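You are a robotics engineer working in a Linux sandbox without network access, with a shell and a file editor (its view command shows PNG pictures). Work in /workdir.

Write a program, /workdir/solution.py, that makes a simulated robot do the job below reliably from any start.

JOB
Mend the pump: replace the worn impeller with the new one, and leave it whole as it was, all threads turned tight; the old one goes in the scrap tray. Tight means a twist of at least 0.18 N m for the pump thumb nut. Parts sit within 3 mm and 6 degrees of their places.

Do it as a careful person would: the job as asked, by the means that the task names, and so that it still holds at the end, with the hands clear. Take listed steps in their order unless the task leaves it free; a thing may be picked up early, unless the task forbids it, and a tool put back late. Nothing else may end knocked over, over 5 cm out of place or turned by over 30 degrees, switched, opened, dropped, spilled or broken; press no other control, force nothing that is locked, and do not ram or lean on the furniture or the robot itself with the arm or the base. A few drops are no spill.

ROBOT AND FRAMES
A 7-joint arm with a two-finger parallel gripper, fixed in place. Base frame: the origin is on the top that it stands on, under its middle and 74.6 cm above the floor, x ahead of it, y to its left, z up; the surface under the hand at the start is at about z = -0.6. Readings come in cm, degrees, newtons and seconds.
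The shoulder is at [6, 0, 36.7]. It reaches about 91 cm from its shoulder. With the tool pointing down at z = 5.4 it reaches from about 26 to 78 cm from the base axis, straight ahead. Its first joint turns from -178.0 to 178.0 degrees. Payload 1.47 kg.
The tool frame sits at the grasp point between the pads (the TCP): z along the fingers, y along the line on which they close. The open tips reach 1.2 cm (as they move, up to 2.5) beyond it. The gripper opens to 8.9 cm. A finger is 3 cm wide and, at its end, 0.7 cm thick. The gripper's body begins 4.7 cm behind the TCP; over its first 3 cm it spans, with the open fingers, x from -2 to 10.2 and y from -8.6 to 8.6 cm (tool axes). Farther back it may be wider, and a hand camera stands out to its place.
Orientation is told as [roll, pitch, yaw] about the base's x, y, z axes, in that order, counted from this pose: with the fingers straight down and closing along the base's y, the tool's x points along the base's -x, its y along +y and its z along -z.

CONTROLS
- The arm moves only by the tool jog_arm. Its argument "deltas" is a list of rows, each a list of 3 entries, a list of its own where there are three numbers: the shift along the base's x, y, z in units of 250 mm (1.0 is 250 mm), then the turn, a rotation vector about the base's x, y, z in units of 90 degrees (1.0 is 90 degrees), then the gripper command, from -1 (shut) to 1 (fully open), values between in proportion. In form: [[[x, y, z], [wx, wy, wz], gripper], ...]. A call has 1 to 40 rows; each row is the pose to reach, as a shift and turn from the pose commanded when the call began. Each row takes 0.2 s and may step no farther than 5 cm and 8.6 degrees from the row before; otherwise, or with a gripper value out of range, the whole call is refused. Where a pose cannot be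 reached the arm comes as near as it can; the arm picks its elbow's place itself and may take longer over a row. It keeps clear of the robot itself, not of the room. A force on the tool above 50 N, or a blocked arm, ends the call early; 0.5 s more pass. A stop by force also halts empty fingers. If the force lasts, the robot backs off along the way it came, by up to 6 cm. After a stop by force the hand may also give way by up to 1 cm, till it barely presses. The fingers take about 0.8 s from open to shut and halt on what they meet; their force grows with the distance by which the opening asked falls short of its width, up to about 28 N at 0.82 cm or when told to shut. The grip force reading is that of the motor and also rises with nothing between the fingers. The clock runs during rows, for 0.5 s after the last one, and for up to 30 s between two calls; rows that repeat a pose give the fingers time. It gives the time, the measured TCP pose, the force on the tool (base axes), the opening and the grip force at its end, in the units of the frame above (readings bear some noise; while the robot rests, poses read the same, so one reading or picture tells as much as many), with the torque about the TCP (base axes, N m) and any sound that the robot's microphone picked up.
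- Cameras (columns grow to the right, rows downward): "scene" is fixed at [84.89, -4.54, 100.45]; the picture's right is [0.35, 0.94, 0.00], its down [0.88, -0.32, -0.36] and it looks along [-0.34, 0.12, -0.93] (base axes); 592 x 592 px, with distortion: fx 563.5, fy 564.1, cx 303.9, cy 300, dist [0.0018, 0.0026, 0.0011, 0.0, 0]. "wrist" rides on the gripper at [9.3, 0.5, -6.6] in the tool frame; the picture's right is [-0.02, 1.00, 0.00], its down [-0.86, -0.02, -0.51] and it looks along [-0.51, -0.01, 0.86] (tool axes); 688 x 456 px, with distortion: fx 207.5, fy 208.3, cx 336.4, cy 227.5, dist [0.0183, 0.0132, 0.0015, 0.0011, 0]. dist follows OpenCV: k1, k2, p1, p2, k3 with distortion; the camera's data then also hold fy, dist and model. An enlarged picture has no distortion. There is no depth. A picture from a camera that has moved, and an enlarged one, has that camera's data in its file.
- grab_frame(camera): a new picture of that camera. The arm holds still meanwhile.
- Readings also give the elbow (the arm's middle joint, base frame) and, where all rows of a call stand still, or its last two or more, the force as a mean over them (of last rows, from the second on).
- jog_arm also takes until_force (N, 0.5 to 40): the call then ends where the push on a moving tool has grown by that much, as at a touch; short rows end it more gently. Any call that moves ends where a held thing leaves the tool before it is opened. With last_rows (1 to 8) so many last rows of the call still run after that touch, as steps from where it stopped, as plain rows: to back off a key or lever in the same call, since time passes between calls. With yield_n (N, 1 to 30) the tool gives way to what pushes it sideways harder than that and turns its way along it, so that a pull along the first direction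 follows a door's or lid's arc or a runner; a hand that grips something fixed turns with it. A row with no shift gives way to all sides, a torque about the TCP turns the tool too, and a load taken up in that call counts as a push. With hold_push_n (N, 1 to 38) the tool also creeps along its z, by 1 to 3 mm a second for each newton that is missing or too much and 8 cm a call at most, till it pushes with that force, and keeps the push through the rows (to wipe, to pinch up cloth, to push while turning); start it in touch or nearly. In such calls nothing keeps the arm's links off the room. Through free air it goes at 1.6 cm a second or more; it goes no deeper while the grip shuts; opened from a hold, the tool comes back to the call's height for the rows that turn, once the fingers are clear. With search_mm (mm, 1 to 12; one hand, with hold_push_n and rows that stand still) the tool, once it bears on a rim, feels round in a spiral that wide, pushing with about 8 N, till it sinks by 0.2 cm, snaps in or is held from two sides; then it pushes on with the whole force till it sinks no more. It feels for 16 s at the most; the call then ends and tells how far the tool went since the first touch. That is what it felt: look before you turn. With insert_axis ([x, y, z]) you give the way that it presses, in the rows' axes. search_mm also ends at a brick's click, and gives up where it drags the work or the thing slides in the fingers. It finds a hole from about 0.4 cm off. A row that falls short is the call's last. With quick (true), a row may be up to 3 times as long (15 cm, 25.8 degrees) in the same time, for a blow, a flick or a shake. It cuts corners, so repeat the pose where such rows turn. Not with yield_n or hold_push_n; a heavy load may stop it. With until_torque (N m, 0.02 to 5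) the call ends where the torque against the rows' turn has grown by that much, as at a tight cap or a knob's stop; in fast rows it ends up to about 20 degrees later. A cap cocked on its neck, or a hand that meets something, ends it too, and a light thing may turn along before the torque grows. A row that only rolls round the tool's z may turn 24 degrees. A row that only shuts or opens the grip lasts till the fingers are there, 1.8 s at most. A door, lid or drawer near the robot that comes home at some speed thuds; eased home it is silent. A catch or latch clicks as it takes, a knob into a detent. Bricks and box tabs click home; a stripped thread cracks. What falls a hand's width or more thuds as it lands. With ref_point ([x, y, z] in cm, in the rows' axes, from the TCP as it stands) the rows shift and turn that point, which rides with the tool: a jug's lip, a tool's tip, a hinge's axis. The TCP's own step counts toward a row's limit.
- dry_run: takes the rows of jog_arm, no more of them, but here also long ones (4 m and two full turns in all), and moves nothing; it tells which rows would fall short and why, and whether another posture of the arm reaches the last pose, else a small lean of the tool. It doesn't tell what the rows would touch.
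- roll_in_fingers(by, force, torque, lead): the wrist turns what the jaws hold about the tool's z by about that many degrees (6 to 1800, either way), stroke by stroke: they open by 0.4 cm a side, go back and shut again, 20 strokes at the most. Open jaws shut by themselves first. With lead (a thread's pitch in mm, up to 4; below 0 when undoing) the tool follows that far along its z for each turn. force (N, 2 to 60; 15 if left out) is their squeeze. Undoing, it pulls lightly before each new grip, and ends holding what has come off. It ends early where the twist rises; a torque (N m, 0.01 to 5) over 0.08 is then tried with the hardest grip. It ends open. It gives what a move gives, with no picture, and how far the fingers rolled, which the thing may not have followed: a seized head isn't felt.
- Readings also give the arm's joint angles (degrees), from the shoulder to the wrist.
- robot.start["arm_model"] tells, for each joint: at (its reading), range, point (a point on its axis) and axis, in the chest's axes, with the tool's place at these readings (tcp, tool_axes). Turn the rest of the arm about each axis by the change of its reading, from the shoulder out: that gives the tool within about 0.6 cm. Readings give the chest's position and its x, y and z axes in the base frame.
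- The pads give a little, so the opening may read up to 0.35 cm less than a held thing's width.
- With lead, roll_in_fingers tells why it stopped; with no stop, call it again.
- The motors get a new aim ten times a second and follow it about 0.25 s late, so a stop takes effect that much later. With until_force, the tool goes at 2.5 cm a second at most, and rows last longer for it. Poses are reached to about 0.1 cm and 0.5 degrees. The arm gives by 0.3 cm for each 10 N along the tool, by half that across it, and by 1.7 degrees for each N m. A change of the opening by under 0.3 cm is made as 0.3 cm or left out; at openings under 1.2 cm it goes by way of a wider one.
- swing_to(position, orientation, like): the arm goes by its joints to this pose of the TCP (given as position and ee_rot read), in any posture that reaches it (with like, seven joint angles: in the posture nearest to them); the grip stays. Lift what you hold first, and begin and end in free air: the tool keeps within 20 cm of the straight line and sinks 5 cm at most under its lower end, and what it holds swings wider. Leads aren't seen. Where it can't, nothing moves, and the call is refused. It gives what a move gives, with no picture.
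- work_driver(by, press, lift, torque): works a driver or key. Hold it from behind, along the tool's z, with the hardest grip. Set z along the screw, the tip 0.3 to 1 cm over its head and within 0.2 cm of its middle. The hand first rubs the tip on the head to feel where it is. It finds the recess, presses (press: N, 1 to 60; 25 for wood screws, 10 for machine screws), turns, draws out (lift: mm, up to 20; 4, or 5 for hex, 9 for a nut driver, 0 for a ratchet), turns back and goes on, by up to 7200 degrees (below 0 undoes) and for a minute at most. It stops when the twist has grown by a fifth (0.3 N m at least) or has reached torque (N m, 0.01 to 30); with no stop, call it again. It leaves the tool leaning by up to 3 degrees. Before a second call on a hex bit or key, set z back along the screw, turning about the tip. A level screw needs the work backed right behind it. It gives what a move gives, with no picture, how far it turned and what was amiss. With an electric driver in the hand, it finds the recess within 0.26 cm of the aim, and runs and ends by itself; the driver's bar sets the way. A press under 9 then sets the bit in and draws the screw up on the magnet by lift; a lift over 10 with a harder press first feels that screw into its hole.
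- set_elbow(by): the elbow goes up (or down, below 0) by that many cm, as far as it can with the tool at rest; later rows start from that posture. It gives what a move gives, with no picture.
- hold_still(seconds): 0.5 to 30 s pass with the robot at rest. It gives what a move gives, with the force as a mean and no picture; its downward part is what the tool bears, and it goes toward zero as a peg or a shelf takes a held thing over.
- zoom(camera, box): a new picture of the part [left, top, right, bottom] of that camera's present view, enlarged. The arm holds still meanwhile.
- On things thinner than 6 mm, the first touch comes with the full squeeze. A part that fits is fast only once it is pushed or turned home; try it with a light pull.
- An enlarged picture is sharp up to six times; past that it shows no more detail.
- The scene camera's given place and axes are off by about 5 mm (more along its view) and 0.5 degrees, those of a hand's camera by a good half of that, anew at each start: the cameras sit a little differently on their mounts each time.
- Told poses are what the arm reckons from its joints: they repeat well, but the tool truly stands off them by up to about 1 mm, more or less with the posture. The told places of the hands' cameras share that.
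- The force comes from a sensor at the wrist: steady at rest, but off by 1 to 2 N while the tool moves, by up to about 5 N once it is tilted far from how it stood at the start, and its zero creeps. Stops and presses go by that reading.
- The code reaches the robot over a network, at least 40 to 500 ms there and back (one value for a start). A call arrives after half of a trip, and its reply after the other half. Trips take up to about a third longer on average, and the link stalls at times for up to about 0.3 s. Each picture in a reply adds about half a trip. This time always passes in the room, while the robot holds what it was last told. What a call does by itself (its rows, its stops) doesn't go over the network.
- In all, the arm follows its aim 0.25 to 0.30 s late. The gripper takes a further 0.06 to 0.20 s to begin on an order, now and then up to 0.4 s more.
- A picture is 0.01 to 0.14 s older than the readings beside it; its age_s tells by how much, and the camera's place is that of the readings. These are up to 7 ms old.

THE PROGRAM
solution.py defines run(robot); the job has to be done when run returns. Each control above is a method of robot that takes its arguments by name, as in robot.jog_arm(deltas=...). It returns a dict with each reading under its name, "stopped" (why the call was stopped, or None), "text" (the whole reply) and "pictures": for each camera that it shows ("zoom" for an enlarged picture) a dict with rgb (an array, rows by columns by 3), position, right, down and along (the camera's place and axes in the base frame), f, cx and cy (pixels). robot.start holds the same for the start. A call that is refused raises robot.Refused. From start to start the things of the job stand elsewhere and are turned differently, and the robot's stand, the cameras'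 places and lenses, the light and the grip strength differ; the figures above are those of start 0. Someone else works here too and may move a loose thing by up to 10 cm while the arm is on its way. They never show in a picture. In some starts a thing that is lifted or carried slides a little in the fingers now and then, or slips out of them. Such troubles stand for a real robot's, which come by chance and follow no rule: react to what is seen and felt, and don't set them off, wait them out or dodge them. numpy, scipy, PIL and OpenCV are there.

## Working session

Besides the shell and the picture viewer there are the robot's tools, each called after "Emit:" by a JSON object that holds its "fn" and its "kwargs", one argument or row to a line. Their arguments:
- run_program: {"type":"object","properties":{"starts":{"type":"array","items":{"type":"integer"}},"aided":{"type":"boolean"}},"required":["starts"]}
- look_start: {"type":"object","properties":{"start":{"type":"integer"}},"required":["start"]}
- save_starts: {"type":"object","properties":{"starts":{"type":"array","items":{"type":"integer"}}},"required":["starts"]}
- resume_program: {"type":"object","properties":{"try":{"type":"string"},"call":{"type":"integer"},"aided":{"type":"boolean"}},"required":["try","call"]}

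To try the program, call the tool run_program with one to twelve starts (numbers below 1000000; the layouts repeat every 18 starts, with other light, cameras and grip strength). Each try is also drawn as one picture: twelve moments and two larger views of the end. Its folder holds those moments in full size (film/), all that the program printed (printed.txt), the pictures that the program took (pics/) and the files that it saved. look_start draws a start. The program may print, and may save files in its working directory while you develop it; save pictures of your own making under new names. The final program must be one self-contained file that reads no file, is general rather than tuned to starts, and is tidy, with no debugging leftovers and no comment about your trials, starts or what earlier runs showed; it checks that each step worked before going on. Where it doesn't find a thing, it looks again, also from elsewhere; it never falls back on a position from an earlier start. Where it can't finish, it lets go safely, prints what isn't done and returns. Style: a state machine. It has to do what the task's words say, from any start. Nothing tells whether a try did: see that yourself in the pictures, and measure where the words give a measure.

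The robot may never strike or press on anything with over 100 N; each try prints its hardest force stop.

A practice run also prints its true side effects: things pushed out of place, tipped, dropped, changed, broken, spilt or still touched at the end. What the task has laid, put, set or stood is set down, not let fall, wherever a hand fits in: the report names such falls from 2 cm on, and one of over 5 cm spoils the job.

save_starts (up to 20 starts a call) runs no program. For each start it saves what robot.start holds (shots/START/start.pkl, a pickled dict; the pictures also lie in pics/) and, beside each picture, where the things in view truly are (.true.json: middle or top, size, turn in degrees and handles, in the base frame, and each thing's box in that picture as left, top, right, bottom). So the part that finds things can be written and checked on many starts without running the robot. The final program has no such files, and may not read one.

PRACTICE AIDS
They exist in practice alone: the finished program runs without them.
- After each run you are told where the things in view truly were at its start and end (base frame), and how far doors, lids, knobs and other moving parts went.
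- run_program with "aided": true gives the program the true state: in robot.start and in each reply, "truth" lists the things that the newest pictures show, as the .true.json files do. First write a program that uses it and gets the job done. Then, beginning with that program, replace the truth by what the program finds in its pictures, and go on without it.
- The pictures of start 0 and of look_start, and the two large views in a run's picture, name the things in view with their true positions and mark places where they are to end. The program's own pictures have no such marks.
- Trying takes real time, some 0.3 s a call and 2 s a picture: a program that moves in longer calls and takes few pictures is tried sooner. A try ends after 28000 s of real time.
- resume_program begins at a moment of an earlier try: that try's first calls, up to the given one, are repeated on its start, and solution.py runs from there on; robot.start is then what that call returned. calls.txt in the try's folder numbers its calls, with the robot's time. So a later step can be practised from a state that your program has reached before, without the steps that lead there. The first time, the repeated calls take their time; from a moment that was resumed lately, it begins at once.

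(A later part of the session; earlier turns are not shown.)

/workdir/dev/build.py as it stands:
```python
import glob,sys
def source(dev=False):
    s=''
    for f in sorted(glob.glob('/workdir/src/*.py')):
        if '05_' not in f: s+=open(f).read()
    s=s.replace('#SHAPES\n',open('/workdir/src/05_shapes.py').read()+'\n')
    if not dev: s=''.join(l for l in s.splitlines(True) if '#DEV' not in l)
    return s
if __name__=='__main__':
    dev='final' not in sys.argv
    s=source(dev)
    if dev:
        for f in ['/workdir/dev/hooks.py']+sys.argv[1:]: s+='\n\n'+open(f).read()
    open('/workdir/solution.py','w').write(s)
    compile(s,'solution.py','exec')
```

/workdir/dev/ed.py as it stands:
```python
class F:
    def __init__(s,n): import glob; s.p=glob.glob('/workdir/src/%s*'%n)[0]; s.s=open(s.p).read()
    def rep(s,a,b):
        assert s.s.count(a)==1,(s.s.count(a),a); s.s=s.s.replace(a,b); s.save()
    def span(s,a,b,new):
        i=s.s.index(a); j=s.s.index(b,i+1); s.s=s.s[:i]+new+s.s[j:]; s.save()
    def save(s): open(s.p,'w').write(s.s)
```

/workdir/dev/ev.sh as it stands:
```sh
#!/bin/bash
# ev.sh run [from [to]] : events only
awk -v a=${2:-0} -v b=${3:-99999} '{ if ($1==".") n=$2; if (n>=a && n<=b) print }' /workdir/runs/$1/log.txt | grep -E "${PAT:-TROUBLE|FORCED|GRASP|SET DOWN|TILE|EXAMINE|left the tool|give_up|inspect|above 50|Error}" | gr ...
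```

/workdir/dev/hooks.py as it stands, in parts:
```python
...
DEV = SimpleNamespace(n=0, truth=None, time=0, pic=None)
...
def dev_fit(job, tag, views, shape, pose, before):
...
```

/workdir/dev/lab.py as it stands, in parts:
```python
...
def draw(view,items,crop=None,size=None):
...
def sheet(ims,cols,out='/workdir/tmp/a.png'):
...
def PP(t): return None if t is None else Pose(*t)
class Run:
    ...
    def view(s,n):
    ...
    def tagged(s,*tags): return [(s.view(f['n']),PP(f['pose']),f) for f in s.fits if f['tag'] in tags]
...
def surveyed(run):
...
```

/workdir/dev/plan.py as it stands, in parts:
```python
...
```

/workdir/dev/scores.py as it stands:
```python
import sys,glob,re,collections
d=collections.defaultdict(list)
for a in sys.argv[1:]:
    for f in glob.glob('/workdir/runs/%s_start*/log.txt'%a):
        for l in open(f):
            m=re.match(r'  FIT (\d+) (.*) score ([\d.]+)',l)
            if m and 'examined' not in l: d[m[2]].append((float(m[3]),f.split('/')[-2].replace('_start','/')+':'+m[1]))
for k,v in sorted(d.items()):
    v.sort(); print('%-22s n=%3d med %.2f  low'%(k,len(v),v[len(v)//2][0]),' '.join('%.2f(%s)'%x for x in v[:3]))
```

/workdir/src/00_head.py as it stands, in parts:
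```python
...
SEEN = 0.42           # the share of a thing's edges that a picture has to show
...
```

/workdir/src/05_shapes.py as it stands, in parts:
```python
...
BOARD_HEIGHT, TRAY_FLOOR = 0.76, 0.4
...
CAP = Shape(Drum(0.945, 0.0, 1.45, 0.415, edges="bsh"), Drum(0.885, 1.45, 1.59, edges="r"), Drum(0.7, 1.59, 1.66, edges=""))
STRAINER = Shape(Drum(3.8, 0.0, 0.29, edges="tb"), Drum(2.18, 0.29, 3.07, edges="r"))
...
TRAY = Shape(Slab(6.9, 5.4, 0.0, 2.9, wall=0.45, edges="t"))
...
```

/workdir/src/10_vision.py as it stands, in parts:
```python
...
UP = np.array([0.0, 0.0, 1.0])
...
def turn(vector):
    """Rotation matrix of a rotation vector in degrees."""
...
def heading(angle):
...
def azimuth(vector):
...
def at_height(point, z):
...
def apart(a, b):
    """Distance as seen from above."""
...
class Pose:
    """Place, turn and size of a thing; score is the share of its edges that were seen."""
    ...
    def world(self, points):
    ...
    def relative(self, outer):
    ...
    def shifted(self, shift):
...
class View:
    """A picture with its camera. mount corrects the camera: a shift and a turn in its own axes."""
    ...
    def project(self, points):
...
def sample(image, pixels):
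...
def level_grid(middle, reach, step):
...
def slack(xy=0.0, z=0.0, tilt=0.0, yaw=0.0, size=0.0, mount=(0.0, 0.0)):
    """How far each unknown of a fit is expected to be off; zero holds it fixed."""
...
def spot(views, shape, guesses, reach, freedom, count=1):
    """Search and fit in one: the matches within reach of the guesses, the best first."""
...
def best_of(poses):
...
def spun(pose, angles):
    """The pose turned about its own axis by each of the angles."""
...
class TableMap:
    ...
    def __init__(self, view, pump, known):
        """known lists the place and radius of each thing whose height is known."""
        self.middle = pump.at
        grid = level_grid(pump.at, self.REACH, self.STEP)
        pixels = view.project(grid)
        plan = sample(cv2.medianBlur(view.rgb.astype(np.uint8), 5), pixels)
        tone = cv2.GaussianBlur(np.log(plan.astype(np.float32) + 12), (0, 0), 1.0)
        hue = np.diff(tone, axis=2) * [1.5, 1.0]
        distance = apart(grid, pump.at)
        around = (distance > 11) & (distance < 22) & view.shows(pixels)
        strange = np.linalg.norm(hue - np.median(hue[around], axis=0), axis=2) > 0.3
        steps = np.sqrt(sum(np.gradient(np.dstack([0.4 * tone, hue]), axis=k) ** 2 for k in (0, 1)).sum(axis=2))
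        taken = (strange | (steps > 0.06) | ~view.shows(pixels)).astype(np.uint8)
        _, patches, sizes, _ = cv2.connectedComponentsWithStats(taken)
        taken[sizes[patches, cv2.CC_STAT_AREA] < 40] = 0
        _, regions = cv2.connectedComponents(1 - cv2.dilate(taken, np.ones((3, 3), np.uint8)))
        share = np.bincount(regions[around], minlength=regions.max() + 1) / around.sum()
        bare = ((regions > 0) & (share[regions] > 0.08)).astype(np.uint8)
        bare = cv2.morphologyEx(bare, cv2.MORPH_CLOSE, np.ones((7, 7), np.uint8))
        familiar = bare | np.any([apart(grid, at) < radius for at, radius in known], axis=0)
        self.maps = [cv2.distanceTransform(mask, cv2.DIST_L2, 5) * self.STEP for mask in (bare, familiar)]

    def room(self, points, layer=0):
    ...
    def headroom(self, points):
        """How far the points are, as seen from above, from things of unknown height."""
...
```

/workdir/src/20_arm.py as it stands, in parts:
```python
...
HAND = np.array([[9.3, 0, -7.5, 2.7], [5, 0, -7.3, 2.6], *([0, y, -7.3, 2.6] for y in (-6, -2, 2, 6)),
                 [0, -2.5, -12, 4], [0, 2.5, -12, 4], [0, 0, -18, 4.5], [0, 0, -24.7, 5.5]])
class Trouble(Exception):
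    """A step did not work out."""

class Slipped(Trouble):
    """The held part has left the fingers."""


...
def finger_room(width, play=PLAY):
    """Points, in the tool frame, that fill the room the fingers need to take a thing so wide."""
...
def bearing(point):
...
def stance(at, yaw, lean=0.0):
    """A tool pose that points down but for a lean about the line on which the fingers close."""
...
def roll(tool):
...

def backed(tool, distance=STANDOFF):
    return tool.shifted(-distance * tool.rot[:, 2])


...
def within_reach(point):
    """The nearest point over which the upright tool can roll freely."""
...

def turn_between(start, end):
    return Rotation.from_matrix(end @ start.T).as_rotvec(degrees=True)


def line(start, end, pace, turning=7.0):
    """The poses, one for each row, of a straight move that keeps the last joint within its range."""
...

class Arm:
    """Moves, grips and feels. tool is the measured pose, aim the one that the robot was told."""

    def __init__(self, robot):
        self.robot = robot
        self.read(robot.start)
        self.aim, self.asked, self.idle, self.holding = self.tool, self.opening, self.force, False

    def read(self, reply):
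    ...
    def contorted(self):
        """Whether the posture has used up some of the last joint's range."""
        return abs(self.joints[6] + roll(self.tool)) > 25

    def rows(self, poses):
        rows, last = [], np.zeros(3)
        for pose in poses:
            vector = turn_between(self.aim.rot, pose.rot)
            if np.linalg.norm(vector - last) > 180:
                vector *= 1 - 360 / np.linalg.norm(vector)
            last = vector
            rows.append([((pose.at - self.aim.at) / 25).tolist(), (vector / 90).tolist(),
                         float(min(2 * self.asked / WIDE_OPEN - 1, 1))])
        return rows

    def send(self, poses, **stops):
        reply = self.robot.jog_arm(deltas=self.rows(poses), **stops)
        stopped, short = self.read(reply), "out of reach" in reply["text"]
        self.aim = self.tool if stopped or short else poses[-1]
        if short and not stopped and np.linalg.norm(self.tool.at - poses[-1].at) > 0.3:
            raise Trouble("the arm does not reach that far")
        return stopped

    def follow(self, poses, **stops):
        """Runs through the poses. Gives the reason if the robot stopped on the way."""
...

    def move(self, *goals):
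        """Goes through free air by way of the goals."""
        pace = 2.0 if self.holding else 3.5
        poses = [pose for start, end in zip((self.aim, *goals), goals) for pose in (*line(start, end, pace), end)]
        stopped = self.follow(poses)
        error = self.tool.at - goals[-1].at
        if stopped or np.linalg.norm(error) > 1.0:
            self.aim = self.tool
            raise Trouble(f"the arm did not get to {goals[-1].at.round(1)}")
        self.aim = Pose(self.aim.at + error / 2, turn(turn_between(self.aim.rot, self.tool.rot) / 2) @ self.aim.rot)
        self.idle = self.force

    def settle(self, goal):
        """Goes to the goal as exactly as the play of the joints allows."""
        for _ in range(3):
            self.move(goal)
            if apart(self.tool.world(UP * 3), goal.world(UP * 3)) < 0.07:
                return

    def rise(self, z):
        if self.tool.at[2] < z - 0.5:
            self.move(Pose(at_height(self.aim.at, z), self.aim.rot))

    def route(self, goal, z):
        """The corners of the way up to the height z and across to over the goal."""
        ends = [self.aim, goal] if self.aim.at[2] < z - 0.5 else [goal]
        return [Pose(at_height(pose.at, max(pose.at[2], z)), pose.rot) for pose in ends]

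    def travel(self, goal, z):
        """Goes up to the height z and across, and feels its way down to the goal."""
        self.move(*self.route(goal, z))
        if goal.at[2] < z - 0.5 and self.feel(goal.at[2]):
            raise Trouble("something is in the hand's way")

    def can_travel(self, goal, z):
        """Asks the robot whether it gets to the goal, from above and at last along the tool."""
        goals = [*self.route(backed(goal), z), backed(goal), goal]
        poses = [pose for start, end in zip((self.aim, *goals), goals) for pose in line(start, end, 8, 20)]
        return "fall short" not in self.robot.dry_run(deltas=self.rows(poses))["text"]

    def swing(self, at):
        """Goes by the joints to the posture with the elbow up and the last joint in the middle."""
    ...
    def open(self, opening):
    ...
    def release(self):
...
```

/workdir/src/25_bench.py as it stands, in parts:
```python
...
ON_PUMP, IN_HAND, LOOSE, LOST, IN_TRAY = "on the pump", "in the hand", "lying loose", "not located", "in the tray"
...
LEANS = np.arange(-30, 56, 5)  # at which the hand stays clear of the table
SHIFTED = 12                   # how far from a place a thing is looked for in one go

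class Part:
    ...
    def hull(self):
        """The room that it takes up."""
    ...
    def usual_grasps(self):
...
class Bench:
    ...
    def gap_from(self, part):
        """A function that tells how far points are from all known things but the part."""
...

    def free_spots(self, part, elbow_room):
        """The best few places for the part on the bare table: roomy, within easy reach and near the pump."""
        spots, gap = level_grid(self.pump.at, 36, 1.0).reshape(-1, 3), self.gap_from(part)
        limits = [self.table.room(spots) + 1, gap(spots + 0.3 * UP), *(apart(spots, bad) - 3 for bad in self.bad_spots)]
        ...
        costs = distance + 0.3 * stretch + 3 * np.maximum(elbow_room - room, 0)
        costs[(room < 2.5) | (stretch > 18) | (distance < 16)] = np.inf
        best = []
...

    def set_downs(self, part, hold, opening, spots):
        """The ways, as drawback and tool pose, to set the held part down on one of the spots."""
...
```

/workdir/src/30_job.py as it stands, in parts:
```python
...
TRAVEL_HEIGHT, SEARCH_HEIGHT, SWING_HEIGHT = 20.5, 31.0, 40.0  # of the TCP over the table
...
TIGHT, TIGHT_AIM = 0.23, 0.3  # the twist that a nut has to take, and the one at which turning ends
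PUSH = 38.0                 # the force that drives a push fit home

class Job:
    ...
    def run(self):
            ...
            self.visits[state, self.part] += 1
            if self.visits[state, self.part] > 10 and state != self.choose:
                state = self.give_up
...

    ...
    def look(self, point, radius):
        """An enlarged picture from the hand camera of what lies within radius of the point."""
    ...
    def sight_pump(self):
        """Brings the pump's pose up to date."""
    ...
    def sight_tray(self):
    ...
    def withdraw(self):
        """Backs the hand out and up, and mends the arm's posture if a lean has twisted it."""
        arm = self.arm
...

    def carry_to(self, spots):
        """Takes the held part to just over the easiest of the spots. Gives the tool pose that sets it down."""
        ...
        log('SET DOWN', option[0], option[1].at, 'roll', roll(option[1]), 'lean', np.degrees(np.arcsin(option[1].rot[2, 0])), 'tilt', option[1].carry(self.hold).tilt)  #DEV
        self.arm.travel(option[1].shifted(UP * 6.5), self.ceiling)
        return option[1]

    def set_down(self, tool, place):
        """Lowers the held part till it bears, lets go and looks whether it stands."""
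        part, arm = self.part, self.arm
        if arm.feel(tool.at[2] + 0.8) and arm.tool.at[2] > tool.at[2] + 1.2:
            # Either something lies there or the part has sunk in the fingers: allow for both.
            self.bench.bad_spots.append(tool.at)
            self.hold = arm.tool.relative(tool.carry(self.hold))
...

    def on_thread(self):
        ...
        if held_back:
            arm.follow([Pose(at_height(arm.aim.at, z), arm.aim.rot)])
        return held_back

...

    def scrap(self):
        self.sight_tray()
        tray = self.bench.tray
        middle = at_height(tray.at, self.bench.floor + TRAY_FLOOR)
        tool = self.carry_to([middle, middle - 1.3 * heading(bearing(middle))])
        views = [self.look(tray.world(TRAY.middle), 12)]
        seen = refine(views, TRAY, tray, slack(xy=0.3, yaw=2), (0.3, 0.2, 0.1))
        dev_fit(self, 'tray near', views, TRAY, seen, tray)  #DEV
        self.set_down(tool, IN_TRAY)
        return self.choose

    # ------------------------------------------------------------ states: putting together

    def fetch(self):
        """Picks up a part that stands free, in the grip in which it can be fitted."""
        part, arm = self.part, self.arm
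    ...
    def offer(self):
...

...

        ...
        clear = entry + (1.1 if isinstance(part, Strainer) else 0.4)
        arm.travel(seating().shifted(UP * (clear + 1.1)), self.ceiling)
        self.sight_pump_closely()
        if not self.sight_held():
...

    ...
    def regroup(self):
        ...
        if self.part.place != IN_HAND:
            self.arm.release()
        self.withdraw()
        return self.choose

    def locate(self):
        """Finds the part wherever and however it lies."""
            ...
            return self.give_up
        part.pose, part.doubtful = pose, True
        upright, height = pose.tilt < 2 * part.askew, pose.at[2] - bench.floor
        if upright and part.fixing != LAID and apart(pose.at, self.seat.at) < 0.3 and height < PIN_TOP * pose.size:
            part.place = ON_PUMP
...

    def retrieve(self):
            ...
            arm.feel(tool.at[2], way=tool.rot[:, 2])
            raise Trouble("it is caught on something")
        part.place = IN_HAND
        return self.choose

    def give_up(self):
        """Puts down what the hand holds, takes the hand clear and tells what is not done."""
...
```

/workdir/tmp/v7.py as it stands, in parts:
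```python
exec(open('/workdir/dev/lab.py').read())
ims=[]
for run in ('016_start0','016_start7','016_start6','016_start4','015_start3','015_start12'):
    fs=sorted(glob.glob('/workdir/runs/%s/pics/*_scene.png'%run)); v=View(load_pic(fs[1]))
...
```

```bash
cd /workdir && cp -r src tmp/src_v2 && python3 - <<'E'
import sys; sys.path.insert(0,'dev')
from ed import F
a=F('20')
a.rep('''def turn_between(''','''def upright(tool):
    """The pose from which the tool leans into this one."""
    return stance(within_reach(tool.at), azimuth(tool.rot[:, 1]) - 90)


def crossing(start, end):
    """The corners of a way that leans only on the spot, as leaning while rolling winds the wrist up."""
    return [start, *(upright(tool) for tool in (start, end) if leaning(tool)), end]


def turn_between(''')
a.rep('''def backed(''','''def leaning(tool):
    return tool.tilt < 173


def raised(tool, z):
    return Pose(at_height(tool.at, z), tool.rot)


def backed(''')
a.rep('''class Arm:''','''def path(corners, *paces):
    return [pose for start, end in zip(corners, corners[1:]) for pose in line(start, end, *paces)]


class Arm:''')
a.span('''        """Whether the posture has used up''','    def rows','''        """Whether the posture has used up some of the last joint's range, with the tool upright."""
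        return abs(self.joints[6] + roll(self.tool)) > 25

''')
a.span('    def move(self','    def settle','''    def arrive(self, poses, **stops):
        """Runs through the poses, which lie in free air, and checks that the last one is reached."""
        stopped = self.follow(poses, **stops)
        error = self.tool.at - poses[-1].at
        if stopped or np.linalg.norm(error) > 1.0:
            self.aim = self.tool
            raise Trouble(f"the arm did not get to {poses[-1].at.round(1)}")
        self.aim = Pose(self.aim.at + error / 2, turn(turn_between(self.aim.rot, self.tool.rot) / 2) @ self.aim.rot)
        self.idle = self.force

    def move(self, *goals):
        """Goes by way of the goals, with a short rest at each."""
        self.arrive(path([self.aim, *np.repeat(goals, 2)], 2.0 if self.holding else 3.5))

    def creep(self, *goals):
        """Goes by way of the goals, slowly enough to stop at a touch."""
        self.arrive(path([self.aim, *goals], 1.5), until_force=5)

''')
a.rep("self.move(Pose(at_height(self.aim.at, z), self.aim.rot))","self.move(raised(self.aim, z))")
a.span('        ends = [self.aim, goal] if','    def travel','''        corners = crossing(*(raised(tool, max(tool.at[2], z)) for tool in (self.aim, goal)))
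        return corners if self.aim.at[2] < z - 0.5 else corners[1:]

''')
a.span('        goals = [*self.route(backed','        return "fall short"','''        poses = path([self.aim, *self.route(backed(goal), z), backed(goal), goal], 10, 25)
''')
j=F('30')
j.span('''        """Backs the hand out and up''','    def carry_to','''        """Backs the hand out and up, and sets it upright."""
        arm = self.arm
        with suppress(Trouble):
            if arm.tool.at[2] < self.ceiling - 1 and leaning(arm.aim):
                arm.move(backed(arm.aim))
            arm.rise(self.ceiling)
            if leaning(arm.aim):
                arm.move(upright(arm.aim))
        self.unwind()

    def unwind(self):
        """Mends the arm's posture, high over the bench, if a lean has twisted it."""
        arm = self.arm
        if arm.contorted or leaning(arm.aim):
            with suppress(Trouble):
                arm.rise(self.bench.floor + SEARCH_HEIGHT)
            arm.swing(at_height(self.bench.pump.at, SWING_HEIGHT))

    def carry(self, goal):
        """Takes the held part to over the goal, keeping it low so that it would not fall far."""
        self.arm.creep(*self.bench.low_way(self.part, self.hold, self.arm.aim, goal))

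''')
j.s=j.s.replace('''        with suppress(Trouble):
            if arm.tool''','''        with suppress(OutOfReach):
            if arm.tool''').replace('''            with suppress(Trouble):
                arm.rise''','''            with suppress(OutOfReach):
                arm.rise'''); j.save()
j.rep("arm.swing(at_height(self.bench.pump.at, SWING_HEIGHT))","arm.swing(at_height((arm.tool.at + self.bench.pump.at) / 2, self.bench.floor + SEARCH_HEIGHT + 3))")
a.rep('''class Slipped(''','''class OutOfReach(Trouble):
    """The arm's joints do not allow a move."""


class Slipped(''')
a.rep('raise Trouble("the arm does not reach that far")','raise OutOfReach("the arm does not reach that far")')
j.rep("        self.arm.travel(option[1].shifted(UP * 6.5), self.ceiling)\n","        self.carry(option[1])\n")
j.rep("arm.follow([Pose(at_height(arm.aim.at, z), arm.aim.rot)])","arm.follow([raised(arm.aim, z)])")
j.span('    def scrap(self','        self.set_down(tool, IN_TRAY)','''    def scrap(self):
        bench = self.bench
        if self.part.doubtful:
            self.sight_tray()
        middle = at_height(bench.tray.at, bench.floor + TRAY_FLOOR)
        tool = self.carry_to([middle, middle - heading(bearing(middle))])
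        views = [self.look(bench.tray.world(TRAY.middle), 12)]
        tray = spot(views, TRAY, spun(bench.tray, (0, -3, 3)), 2.5, slack(xy=0.3, yaw=2, size=0.03))[0]
        dev_fit(self, 'tray near', views, TRAY, tray, bench.tray)  #DEV
        if tray.score < SEEN:
            raise Trouble("the scrap tray has moved")
        bench.tray = tray
        if apart(tray.at, middle) > 0.6:
            return self.scrap
''')
j.rep('''        part, arm = self.part, self.arm
        self.sight_pump()

        def seating''','''        part, arm = self.part, self.arm

        def seating''')
j.rep("        arm.travel(seating().shifted(UP * (clear + 1.1)), self.ceiling)\n","        self.carry(seating())\n")
j.rep('''            self.arm.release()
        self.withdraw()
        return self.choose
''','''            self.arm.release()
        self.withdraw()
        self.sight_pump()
        return self.choose
''')
j.rep('''            raise Trouble("it is caught on something")
        part.place = IN_HAND
''','''            raise Trouble("it is caught on something")
        part.place = IN_HAND
        self.carry(upright(arm.aim))
        self.unwind()
''')
j.rep("> 10 and state != self.choose","> 16 and state not in (self.choose, self.regroup)")
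j.rep("if self.visits[state, self.part] > 16 and state not in (self.choose, self.regroup):","if self.visits[state, self.part] > PATIENCE and state != self.choose:")
j.rep("PUSH = 38.0 ","PATIENCE = 16               # how often a state is tried for one part\nPUSH = 38.0 ")
j.rep('''        part.pose, part.doubtful = pose, True
        upright, height = pose.tilt < 2 * part.askew, pose.at[2] - bench.floor
        if upright and''','''        pose = pose.shifted(UP * max(bench.floor - pose.world(part.shape.corners)[:, 2].min(), 0))
        part.pose, part.doubtful = pose, True
        straight, height = pose.tilt < 2 * part.askew, pose.at[2] - bench.floor
        if straight and''')
b=F('25')
b.rep('''    def free_spots(''','''    def low_way(self, part, hold, start, goal):
        """Tool poses that take the held part to over the goal, as low as what stands in between allows."""
        ends = [raised(tool, self.floor) for tool in (start, goal)]
        tools, gap = [ends[0], *path(crossing(*ends), 1.5)], self.gap_from(part)
        points = np.concatenate([HAND[:, :3], hold.world(part.hull.corners[::2]), finger_room(part.width)[::5]])
        radii, rungs = np.pad(HAND[:, 3], (0, len(points) - len(HAND))), np.arange(0, 28, 0.25)
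        needs = []
        for tool in tools:
            swept = tool.world(points) + rungs[:, None, None] * UP
            gaps = np.minimum(gap(swept), swept[..., 2] - self.floor - LOW_THINGS) - radii
            needs.append(rungs[(gaps < 1.5).any(axis=1)].max() + 0.25)
        ranks = np.arange(len(tools))
        heights = (needs - 1.5 * np.maximum(abs(ranks - ranks[:, None]) - 1, 0)).max(axis=1)
        return [tool.shifted(UP * height) for tool, height in zip(tools, heights)]

    def free_spots(''')
b.rep("SHIFTED = 12 ","LOW_THINGS = 3.0               # the height of what may lie anywhere on the table\nSHIFTED = 12 ")
b.rep('''roomy, within easy reach and near the pump."""''','''roomy, handy and far from its edge."""''')
b.rep('''        costs[(room < 2.5)''','''        costs += 2 * np.maximum(10 - self.table.headroom(spots), 0) + np.maximum(33 - self.table.inland(spots), 0)
        costs[(room < 2.5)''')
v=F('10')
v.rep('''        self.maps = [cv2.distanceTransform(mask, cv2.DIST_L2, 5) * self.STEP for mask in (bare, familiar)]
''','''        whole = cv2.fillConvexPoly(np.zeros_like(bare), cv2.convexHull(cv2.findNonZero(familiar)), 1)
        self.maps = [cv2.distanceTransform(mask, cv2.DIST_L2, 5) * self.STEP for mask in (bare, familiar, whole)]
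''')
v.s+='''
    def inland(self, points):
        """How far the points are from the table's edge."""
        return self.room(points, layer=2)
'''; v.save()
E
cat > tmp/v8.py <<'E'
exec(open('/workdir/dev/lab.py').read())
ims=[]
for run in ('016_start0','016_start7','016_start6','016_start4','015_start3','015_start12','015_start9','015_start5'):
    j=surveyed(run); b=j.bench; v=View(j.robot.scene)
    c=np.array([45,15,0]); g=level_grid(c,45,1/3); im=sample(v.rgb,v.project(g))[::-1,:,::-1].astype('u1').copy()
    inl=b.table.inland(g[::3,::3])[::-1]; im[::3,::3][(inl>0)&(inl<1.2)]=(255,0,0)
    for i,p in enumerate(j.kept):
        p.pose=b.pump.carry(p.seat); tool=min(p.usual_grasps(),key=lambda t:abs(roll(t)-135*(i<2))); hold=tool.relative(p.pose); p.place=IN_HAND
        o=min(b.set_downs(p,hold,p.width,b.free_spots(p,6)),key=lambda o:o[0]); t=time.time(); w=b.low_way(p,hold,tool,o[1])
        if run.endswith('0'): print(p.name,'%.1fs'%(time.time()-t),np.array([x.world(hold.at)[2]-b.floor for x in w]).round(1))
        p.pose=o[1].carry(hold); p.place=LOOSE
        q=((p.pose.at-c)[:2]*[3,-3]+135).astype(int); cv2.circle(im,tuple(map(int,q)),int(p.shape.radius*3),(0,255,0)); cv2.putText(im,str(i),tuple(map(int,q+4)),0,0.4,(255,255,255))
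    ims.append(im)
sheet(ims,4)
E
python3 tmp/v8.py
```

```text
thumb nut 0.1s [13.2 13.2 11.9 11.9 11.7 11.2 10.7  9.2  7.7  6.2  4.7]
thumb nut 0.1s [12.7 13.7 14.7 16.2 16.2 16.2 16.2 16.2 14.7 13.7 12.2 10.7  9.2  7.7  6.2  4.7  4.7  4.7]
cover 0.2s [13.5 13.5 13.5 13.5 13.5 13.5 13.5 13.5 13.5 12.  12.  12.  10.5  9.   7.5  6.   4.7  4.7  4.7  4.7  4.7]
strainer 0.1s [12.6 12.8 12.8 12.8 12.8 12.8 11.3 10.8 10.8 10.3 10.3  8.8  7.3]
shaft cap 0.1s [12.  12.  12.  12.  12.  12.  12.  12.  11.7 10.2  8.7  7.2  5.7  4.7  4.7]
```

View /workdir/tmp/a.png

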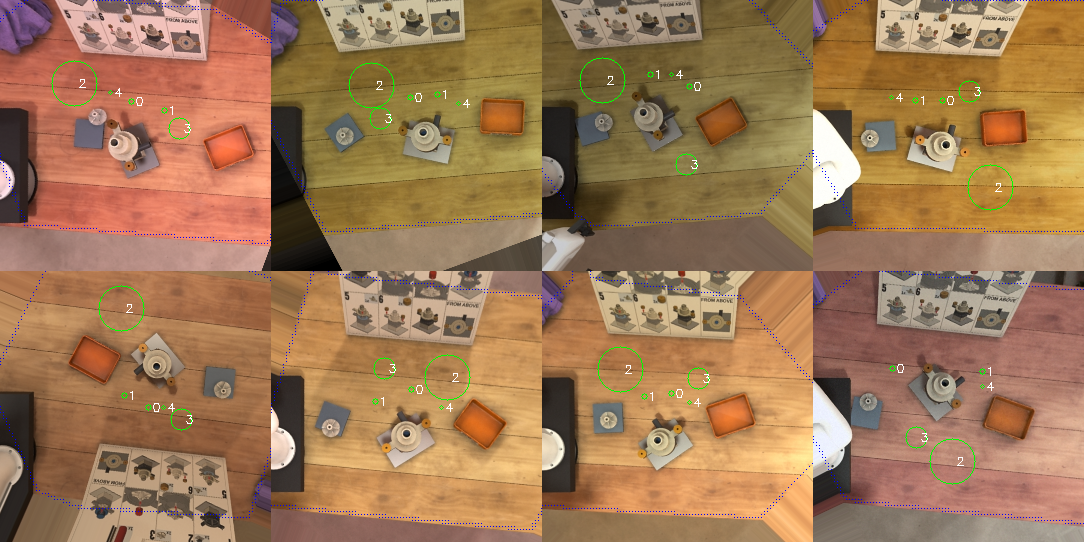

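```bash
cd /workdir && python3 - <<'E'
import sys; sys.path.insert(0,'dev')
from ed import F
a=F('20')
a.span('    def contorted','    def rows','''    def contortion(self):
        """How much of the last joint's range the posture has used up, with the tool upright."""
        return abs(self.joints[6] + roll(self.tool))

''')
j=F('30')
j.rep("if arm.contorted or leaning(arm.aim):","if arm.contortion > (100 if arm.holding else 25) or leaning(arm.aim):")
b=F('25')
b.rep("costs = distance + 0.3 * stretch + 3 * np","costs = apart(spots, part.middle) + 0.3 * stretch + 5 * np")
b.rep("+ np.maximum(33 - self.table.inland","+ 1.5 * np.maximum(33 - self.table.inland")
E
python3 dev/plan.py 7=BAAA:0 6=AABE:0 0=BAEa:0 4=BAAE:0 3=,,aAB:2 5=,,,aABE:3 9=,,,,aABA:4 12=,,,,,aAB,aAB:9
```

```text
(no output)
```

Emit:
{"fn": "run_program", "kwargs": {
  "starts": [12,9,5,3],
  "aided": true
}}

```text
start 12: the program ran to its end; ended at 2064 s after 1040 calls; force stops 0; side effects: none; picture: runs/017_start12/film.png
truly, at the start (base frame, cm): drain pump middle [44.8, 4.5, 4.4], turned 32.0 degrees; new impeller middle [20.4, 7.8, 1.0], turned -123.0 degrees; lint strainer middle [45.2, 3.8, 9.6], turned 32.0 degrees; pump cover middle [45.2, 3.8, 11.6], turned 32.0 degrees; pump thumb nut middle [39.3, 0.1, 9.9], turned 32.0 degrees; pump thumb nut middle [51.1, 7.4, 9.9], turned 32.0 degrees; drainer scrap top [69.5, 8.9, -0.5], turned -36.0 degrees; spare part board middle [20.9, 10.9, -0.5], turned -20.0 degrees
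truly, at the end (base frame, cm): drain pump middle [44.5, 4.4, 4.4], turned 32.0 degrees; lint strainer middle [45.0, 3.7, 9.6], turned 140.0 degrees; pump cover middle [44.9, 3.7, 11.6], turned 32.0 degrees; pump thumb nut middle [39.0, 0.1, 9.9], turned 91.0 degrees; pump thumb nut middle [50.8, 7.3, 9.9], turned -161.0 degrees; worn impeller middle [69.5, 9.0, 0.6], turned 78.0 degrees; drainer scrap top [69.5, 8.9, -0.5], turned -36.0 degrees; spare part board middle [20.9, 10.9, -0.5], turned -20.0 degrees; scrap tray middle [69.5, 8.9, 0.6], turned -36.0 degrees
12 lines; The pump is mended and the worn impeller lies in the scrap tray.

start 9: the program ran to its end; ended at 727 s after 305 calls; force stops 0; side effects: none; picture: runs/017_start9/film.png
truly, at the start (base frame, cm): drain pump middle [40.6, 2.6, 4.7], turned 34.0 degrees; new impeller middle [22.2, 10.2, 1.4], turned 42.0 degrees; lint strainer middle [41.0, 2.0, 9.5], turned 34.0 degrees; pump cover middle [41.0, 2.0, 11.4], turned 34.0 degrees; pump thumb nut middle [35.6, -1.6, 10.0], turned 131.0 degrees; pump thumb nut middle [46.4, 5.6, 10.0], turned 78.0 degrees; drainer scrap top [62.6, 11.0, 0.1], turned 18.0 degrees; scrap tray middle [62.6, 11.0, 1.2], turned 18.0 degrees; spare part board middle [21.9, 11.0, 0.1], turned 2.0 degrees
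truly, at the end (base frame, cm): drain pump middle [40.4, 2.7, 4.7], turned 34.0 degrees; new impeller middle [22.2, 10.2, 1.4], turned 42.0 degrees; lint strainer middle [38.9, 26.1, 1.2], turned 75.0 degrees; pump cover middle [25.8, 27.2, 2.6], turned 45.0 degrees; shaft cap middle [41.3, 4.1, 7.8], turned -29.0 degrees; pump thumb nut middle [33.7, 18.1, 0.5], turned 91.0 degrees; pump thumb nut middle [46.9, 20.1, 0.5], turned 53.0 degrees; worn impeller middle [40.9, 2.1, 7.6], turned 34.0 degrees; drainer scrap top [62.6, 11.0, 0.1], turned 18.0 degrees; spare part board middle [21.9, 11.0, 0.1], turned 2.0 degrees; scrap tray middle [62.6, 11.0, 1.2], turned 18.0 degrees
2 lines; Not done: the worn impeller is on the pump, not in the scrap tray; the

start 5: the program ran to its end; ended at 733 s after 343 calls; force stops 0; side effects: none; picture: runs/017_start5/film.png
truly, at the start (base frame, cm): drain pump middle [42.0, 19.6, 4.7], turned -51.0 degrees; new impeller middle [18.9, 15.8, 1.4], turned -77.0 degrees; lint strainer middle [41.3, 19.1, 9.7], turned -51.0 degrees; pump cover middle [41.3, 19.1, 11.7], turned -51.0 degrees; pump thumb nut middle [37.1, 24.4, 10.1], turned -178.0 degrees; pump thumb nut middle [45.6, 13.9, 10.2], turned 145.0 degrees; drainer scrap top [65.2, 10.5, -0.1], turned -20.0 degrees; pump leaflet middle [43.6, 49.3, 12.8], turned -6.0 degrees; spare part board middle [18.1, 12.3, -0.1], turned -10.0 degrees; purple t-shirt middle [-6.0, 51.9, 2.8], its own corners (two of the hem, then the upper outer ends) [[-6.1, 45.7, -0.3], [-5.6, 51.0, -0.3], [4.4, 54.2, -0.4], [-13.5, 47.3, -0.4]], the middle of its top edge [-3.9, 60.8, 0.0], 19% lying open
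truly, at the end (base frame, cm): drain pump middle [41.9, 19.6, 4.7], turned -51.0 degrees; new impeller middle [18.9, 15.8, 1.4], turned -77.0 degrees; lint strainer middle [58.6, 34.3, 1.1], turned -129.0 degrees; pump cover middle [34.3, -3.0, 2.6], turned 0.0 degrees; shaft cap middle [41.3, 19.1, 9.8], turned -51.0 degrees; pump thumb nut middle [27.3, 27.2, 0.4], turned -60.0 degrees; pump thumb nut middle [47.2, 4.2, 0.4], turned -143.0 degrees; worn impeller middle [41.3, 19.1, 7.8], turned -51.0 degrees; drainer scrap top [65.2, 10.5, -0.1], turned -20.0 degrees; pump leaflet middle [43.6, 49.3, 12.8], turned -6.0 degrees; scrap tray middle [65.2, 10.5, 1.0], turned -20.0 degrees
4 lines; Setback with the strainer in offer: forced.

start 3: the program ran to its end; ended at 390 s after 216 calls; force stops 0; side effects: none; picture: runs/017_start3/film.png
truly, at the start (base frame, cm): drain pump middle [51.5, 30.2, 4.3], turned 130.0 degrees; new impeller middle [73.4, 21.2, 1.0], turned -105.0 degrees; lint strainer middle [52.1, 30.7, 9.2], turned 130.0 degrees; pump cover middle [52.1, 30.7, 11.1], turned 130.0 degrees; pump thumb nut middle [56.3, 25.7, 9.6], turned -130.0 degrees; pump thumb nut middle [47.8, 35.7, 9.5], turned 1.0 degrees; drainer scrap top [31.3, 31.2, -0.4], turned 152.0 degrees; scrap tray middle [31.3, 31.2, 0.7], turned 152.0 degrees
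truly, at the end (base frame, cm): drain pump middle [51.4, 30.1, 4.3], turned 131.0 degrees; new impeller middle [73.4, 21.2, 1.0], turned -105.0 degrees; lint strainer middle [52.1, 30.9, 9.2], turned 131.0 degrees; pump cover middle [51.9, 31.0, 11.7], turned 132.0 degrees; pump thumb nut middle [49.1, 14.8, 0.1], turned 173.0 degrees; pump thumb nut middle [41.0, 42.6, 0.1], turned 9.0 degrees; drainer scrap top [31.3, 31.2, -0.4], turned 152.0 degrees; scrap tray middle [31.3, 31.2, 0.7], turned 152.0 degrees; spare part board middle [72.5, 23.6, -0.4], turned 175.0 degrees; pump leaflet middle [52.7, -8.8, 12.5], turned 174.0 degrees
18 lines; Not done: the worn impeller is on the pump, not in the scrap tray; the
```

```bash
cd /workdir; echo == 12; dev/ev.sh 017_start12 | grep -v 'SET DOWN [0-9]\.' | head -50; for s in 9 5 3; do echo == $s; dev/ev.sh 017_start$s | grep -v 'SET DOWN [0-9]\.' | head -$([ $s = 5 ] && echo 20 || echo 6); done
```

```text
== 12
FORCED DROP worn impeller a [45.17 3.72 15.81]
 EXAMINE 247 0.77/t3[45.1 3.8 10.5] 0.59/t178[45.1 3.9 8.7] TRUE [45.1,3.8,10.5] 26.0 3
FORCED DROP worn impeller A [44.76 2.81 14.5]
 EXAMINE 276 0.77/t31[45. 2.3 10.2] 0.36/t165[44.9 2.8 8.9] TRUE [45.0,2.3,10.2] 27.0 31
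GRASP 28.67 [45.45 1.03 12.43] roll -72.24 lean -30.0 span 1.79 mid [-0.01 -0. 2.57] axis [0.02 -0. -1.]
 TILE 303 0.76/t0[69.5 9.3 0.6] 0.35/t165[69.4 9.3 -0.3]x TRUE [69.5,9.3,0.6] 114.0 0
 EXAMINE 311 0.82/t0[69.5 9.3 0.5] TRUE [69.5,9.3,0.6] 114.0 0
FORCED DROP worn impeller B [63.98 -11.22 7.42]
 TILE 336 0.67/t0[67. -13.6 0.1] 0.30/t170[67. -13.4 0.1] TRUE [67.0,-13.6,0.2] 44.0 0
 EXAMINE 344 0.73/t0[67. -13.6 0.1] TRUE [67.0,-13.6,0.2] 44.0 0
GRASP 16.98 [67.01 -13.57 2.85] roll -4.54 lean 0.0 span 1.79 mid [0. -0. 2.57] axis [-0. 0. -1.]
 TILE 371 0.74/t0[69.6 9. 0.6] 0.32/t179[69.6 9. 0.5] TRUE [69.5,9.0,0.6] 78.0 0
 EXAMINE 379 0.80/t0[69.6 9. 0.5] TRUE [69.5,9.0,0.6] 78.0 0
 TILE 387 0.83/t0[20.4 7.8 0.9] 0.52/t179[20.4 7.8 -1.]x TRUE [20.4,7.8,1.0] -123.0 0
 EXAMINE 395 0.75/t0[20.4 7.8 0.9] 0.53/t179[20.4 7.8 -1.]x TRUE [20.4,7.8,1.0] -123.0 0
GRASP 24.44 [20.22 7.69 3.51] roll 1.60 lean -10.0 span 1.79 mid [0.68 -0. 2.57] axis [-0.17 0. -0.98]
 TILE 421 0.82/t0[26. 23.9 0.2] TRUE [26.0,23.8,0.2] -109.0 0
 EXAMINE 429 0.76/t0[26. 23.8 0.1] TRUE [26.0,23.8,0.2] -109.0 0
FORCED DROP new impeller a [45.04 3.65 14.91]
 EXAMINE 453 0.74/t4[45. 3.7 10.4] 0.50/t177[44.9 3.8 8.6] TRUE [45.0,3.8,10.5] -143.0 4
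TROUBLE grip_fitted new impeller it is not seen on its seat
 EXAMINE 470 0.70/t4[45. 3.7 10.4] 0.47/t177[44.9 3.8 8.6] TRUE [45.0,3.8,10.5] -143.0 4
FORCED DROP new impeller A [45.61 3.88 16.76]
 EXAMINE 499 0.61/t103[47.7 4.1 9.] 0.46/t77[45.8 3.9 9.5] TRUE [47.6,4.1,9.1] -59.0 103
GRASP 82.64 [46.32 3.96 11.02] roll -0.06 lean -10.0 span 5.90 mid [1.69 -0. 1.75] axis [1. -0. 0.05]
SET DOWN 60.40 [63.48 -8.88 1.81] roll -96.21 lean 50.0 tilt 43.00
 . 509 985.6 arrive<creep [63.44,-8.87,8.46] [-0.1,3.1,75.1] F [0.2,0.2,-0.4] T -0.01 w 0.0 stopped in row 22: the held thing left the tool; the commanded pose is now the
TROUBLE park new impeller it slipped out of the fingers
 TILE 522 0.83/t0[62.6 -17.8 0.2] 0.31/t177[62.6 -17.8 0.1] TRUE [62.6,-17.8,0.2] 46.0 0
 EXAMINE 530 0.77/t0[62.6 -17.8 0.2] TRUE [62.6,-17.8,0.2] 46.0 0
FORCED DROP new impeller B [62.83 -11.26 9.1]
 TILE 554 0.87/t0[64.3 -11.3 0.2] 0.32/t179[64.3 -11.4 0.1] TRUE [64.2,-11.3,0.2] -29.0 0
 EXAMINE 562 0.75/t0[64.3 -11.4 0.1] TRUE [64.2,-11.3,0.2] -29.0 0
TROUBLE check_seat strainer it is not seen on its seat
 EXAMINE 687 0.74/t1[45. 3.8 9.6] TRUE [45.0,3.8,9.6] 32.0 0
GRASP 13.37 [44.95 3.79 11.16] roll -5.03 lean 0.0 span 4.57 mid [0. 0. 1.57] axis [-0.01 -0. -1.]
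 TILE 711 0.91/t0[37.9 27.7 0.6] 0.30/t169[36.9 28.2 0.7]x TRUE [37.9,27.7,0.7] 61.0 0
 EXAMINE 719 0.79/t0[37.9 27.7 0.6] TRUE [37.9,27.7,0.7] 61.0 0
TROUBLE check_seat strainer it is not seen on its seat
 EXAMINE 749 0.68/t1[44.9 3.8 9.7] TRUE [44.9,3.8,9.6] 93.0 0
GRASP 14.17 [44.91 3.83 11.24] roll 8.27 lean 0.0 span 4.56 mid [0. -0. 1.57] axis [-0.03 -0. -1.]
 TILE 773 0.91/t0[37.8 27.8 0.6] TRUE [37.8,27.8,0.7] 109.0 0
 EXAMINE 781 0.80/t0[37.9 27.8 0.6] TRUE [37.8,27.8,0.7] 109.0 0
 . 829 1617.8 arrive<creep [35.2,16.61,5.81] [0.1,-0.1,-90.3] F [-0.1,-0.6,-0.8] T -0.01 w 0.0 stopped in row 4: the held thing left the tool; the commanded pose is now t
TROUBLE offer nut it slipped out of the fingers
 TILE 842 0.68/t0[47.2 20.7 -0.1]x 0.46/t90[36.6 15.3 0.2] TRUE [36.6,15.3,0.4] 46.0 90
 EXAMINE 850 0.68/t90[36.6 15.3 0.2] TRUE [36.6,15.3,0.4] 46.0 90
GRASP 208.77 [36.77 15.17 2.37] roll 110.16 lean 0.0 span 2.68 mid [0.25 0. 1.83] axis [-1. 0. 0.]
SET DOWN 215.59 [32.72 25.98 2.37] roll -89.19 lean 0.0 tilt 89.93
 TILE 874 0.45/t90[32.9 25.8 0.3] 0.34/t22[32.6 26.1 0.1] TRUE [32.9,25.8,0.4] -135.0 90
== 9
FORCED DROP shaft cap a [40.99 2.34 15.53]
 EXAMINE 209 0.39/t82[41.2 4. 7.8] 0.39/t69[41.2 4. 8.2] TRUE [41.3,4.1,7.8] -29.0 88
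 EXAMINE 217 TRUE [41.3,4.1,7.8] -29.0 88
 EXAMINE 225 TRUE [41.3,4.1,7.8] -29.0 88
 TILE 233 0.35/t83[45.1 8. 1.] 0.34/t93[43.4 9.5 0.9] TRUE [41.3,4.1,7.8] -29.0 88
 EXAMINE 241 TRUE [41.3,4.1,7.8] -29.0 88
== 5
FORCED DROP strainer a [41.35 18.95 17.19]
 EXAMINE 166 0.72/t0[41.3 19. 9.7] TRUE [41.4,19.0,9.7] -52.0 0
GRASP 12.90 [41.28 19.03 11.26] roll 6.20 lean 0.0 span 4.47 mid [-0. 0. 1.58] axis [0. -0. -1.]
 TILE 190 0.89/t1[60.3 28.1 0.9] TRUE [60.4,28.1,1.1] -56.0 0
 EXAMINE 198 0.77/t179[60.3 28.1 -1.9]x 0.77/t1[60.3 28.1 0.9] TRUE [60.4,28.1,1.1] -56.0 0
FORCED DROP strainer A [40.39 20.66 16.62]
 EXAMINE 222 0.73/t20[40.1 21.3 11.3] 0.62/t160[40.5 20.5 8.7] TRUE [40.1,21.3,11.4] -61.0 20
GRASP 20.70 [39.91 21.58 12.88] roll 85.66 lean -10.0 span 4.46 mid [-0.02 -0. 1.58] axis [0.17 0. -0.99]
 TILE 249 0.90/t1[60.2 28.1 0.8] TRUE [60.3,28.1,1.1] -149.0 0
 EXAMINE 257 0.76/t1[60.2 28.1 0.9] TRUE [60.3,28.1,1.1] -149.0 0
FORCED DROP strainer B [60.21 28.16 9.45]
 TILE 281 0.91/t1[68.8 28.7 0.8] 0.35/t160[68.5 28.5 0.3]x TRUE [68.8,28.7,1.1] -175.0 0
 EXAMINE 289 0.80/t1[68.8 28.7 0.9] 0.80/t179[68.7 28.7 -1.9]x TRUE [68.8,28.7,1.1] -175.0 0
FORCED DROP strainer E [45.55 22.63 17.56]
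 EXAMINE 311 0.33/t1[41.2 19.1 10.9] TRUE [58.6,34.3,1.1] -129.0 0
 EXAMINE 319 TRUE [58.6,34.3,1.1] -129.0 0
 EXAMINE 327 TRUE [58.6,34.3,1.1] -129.0 0
 TILE 335 0.32/t170[56.9 34.2 0.7]x 0.32/t6[40.3 23.4 1.1]x TRUE [58.6,34.3,1.1] -129.0 0
 EXAMINE 343 0.75/t1[58.5 34.3 0.9] TRUE [58.6,34.3,1.1] -129.0 0
== 3
FORCED DROP cover a [51.72 30.55 15.62]
TROUBLE regroup cover the pump is not to be seen
TROUBLE regroup cover the pump is not to be seen
TROUBLE regroup cover the pump is not to be seen
TROUBLE regroup cover the pump is not to be seen
TROUBLE regroup cover the pump is not to be seen
```

```bash
cd /workdir && python3 dev/scores.py 017 | cut -c1-110; grep -E 'FIT.*(strainer|impeller) seated' runs/017_start12/log.txt | sed 's/  */ /g' | cut -c1-150; cat > tmp/v9.py <<'E'
exec(open('/workdir/dev/lab.py').read())
ims=[]
R=Run('017_start9'); f=[f for f in R.fits if f['n']==209 and f['tag']=='examine'][0]
p=best_of([PP(p) for p in f['fits']])
for k in f['ns']: ims.append(draw(R.view(k),[(CAP,p)],crop=2.2,size=280))
R=Run('017_start12')
for v,p,f in R.tagged('strainer seated'): ims.append(draw(v,[(STRAINER,p)],crop=1.2,size=280))
sheet(ims,4)
E
python3 tmp/v9.py
```

```text
cover free             n=  2 med 0.89  low 0.87(017/12:808) 0.89(017/12:811)
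cover held             n=  2 med 0.90  low 0.87(017/12:808) 0.90(017/12:811)
cover lying            n=  4 med 0.92  low 0.75(017/12:165) 0.85(017/12:804) 0.92(017/9:161)
cover seated           n=  5 med 0.80  low 0.78(017/3:141) 0.80(017/12:820) 0.80(017/5:127)
new impeller free      n=  4 med 0.91  low 0.83(017/12:437) 0.85(017/12:538) 0.91(017/12:570)
new impeller held      n=  4 med 0.90  low 0.84(017/12:437) 0.85(017/12:538) 0.90(017/12:570)
new impeller lying     n=  3 med 0.91  low 0.88(017/12:433) 0.91(017/12:534) 0.93(017/12:566)
new impeller seated    n=  3 med 0.63  low 0.61(017/12:459) 0.63(017/12:476) 0.66(017/12:619)
pump                   n= 66 med 0.80  low 0.39(017/3:155) 0.39(017/3:179) 0.39(017/3:199)
pump near              n= 37 med 0.77  low 0.47(017/12:458) 0.48(017/12:475) 0.55(017/12:252)
shaft cap free         n=  2 med 1.00  low 1.00(017/12:627) 1.00(017/12:630)
shaft cap held         n=  2 med 1.00  low 1.00(017/12:627) 1.00(017/12:630)
shaft cap lying        n=  2 med 0.95  low 0.63(017/12:209) 0.95(017/12:623)
shaft cap seated       n=  3 med 0.93  low 0.92(017/12:192) 0.93(017/12:657) 0.94(017/9:186)
strainer free          n=  9 med 0.93  low 0.89(017/5:265) 0.91(017/5:206) 0.92(017/12:730)
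strainer held          n=  9 med 0.92  low 0.88(017/5:206) 0.88(017/5:265) 0.90(017/12:727)
strainer lying         n=  8 med 0.87  low 0.78(017/5:293) 0.81(017/12:186) 0.81(017/9:180)
strainer seated        n=  6 med 0.78  low 0.60(017/12:676) 0.62(017/12:738) 0.67(017/12:800)
thumb nut free         n=  5 med 0.99  low 0.98(017/12:929) 0.99(017/12:828) 0.99(017/12:987)
thumb nut held         n=  5 med 0.99  low 0.98(017/12:929) 0.98(017/12:984) 0.99(017/12:828)
thumb nut lying        n= 11 med 0.94  low 0.85(017/9:77) 0.90(017/5:121) 0.90(017/5:71)
thumb nut seated       n= 10 med 0.96  low 0.93(017/12:21) 0.93(017/5:21) 0.95(017/12:1034)
tray                   n=  3 med 0.67  low 0.65(017/12:286) 0.67(017/12:354) 0.73(017/12:1036)
tray near              n=  2 med 0.54  low 0.52(017/12:357) 0.54(017/12:289)
worn impeller free     n=  1 med 0.88  low 0.88(017/12:320)
worn impeller held     n=  1 med 0.88  low 0.88(017/12:320)
worn impeller lying    n=  2 med 0.89  low 0.82(017/12:1037) 0.89(017/12:315)
worn impeller seated   n=  2 med 0.74  low 0.67(017/12:253) 0.74(017/12:215)
 FIT 171 strainer seated score 0.78 [45.1 3.8 9.56] yaw 32.2 tilt 0.0 d(tool) [-0.05 -0. 0.09] TRUE [45.1, 3.8, 9.6] 32.0 0
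 FIT 215 worn impeller seated score 0.74 [45.09 3.8 7.65] yaw 32.1 tilt 0.0 d(tool) [-0.03 0. 0.08] TRUE [45.1, 3.8, 7.6] 32.0 0
 FIT 253 worn impeller seated score 0.67 [45.09 3.76 10.54] yaw 32.2 tilt 0.0 d(tool) [ 0.01 0.07 -2.81] TRUE [45.1, 3.8, 10.5] 26.0 3
 FIT 459 new impeller seated score 0.61 [44.95 3.76 10.42] yaw 32.0 tilt 0.0 d(tool) [-0.01 0.04 -2.69] TRUE [45.0, 3.8, 10.5] -143.0 4
 FIT 476 new impeller seated score 0.63 [44.94 3.74 10.4 ] yaw 31.9 tilt 0.0 d(tool) [-0.03 0.03 -2.67] TRUE [45.0, 3.8, 10.5] -143.0 4
 FIT 619 new impeller seated score 0.66 [44.83 3.77 7.64] yaw 31.6 tilt 0.0 d(tool) [-0.02 0. 0.09] TRUE [44.8, 3.8, 7.6] -31.0 0
 FIT 676 strainer seated score 0.60 [44.88 3.77 9.55] yaw 31.8 tilt 0.0 d(tool) [ 0.02 -0.01 0.1 ] TRUE [45.0, 3.8, 9.6] 32.0 0
 FIT 738 strainer seated score 0.62 [44.91 3.74 9.57] yaw 31.6 tilt 0.0 d(tool) [0.03 0.04 0.09] TRUE [44.9, 3.8, 9.6] 93.0 0
 FIT 800 strainer seated score 0.67 [44.91 3.75 9.53] yaw 31.6 tilt 0.0 d(tool) [0.01 0.07 0.13] TRUE [44.9, 3.8, 9.6] 140.0 0
```

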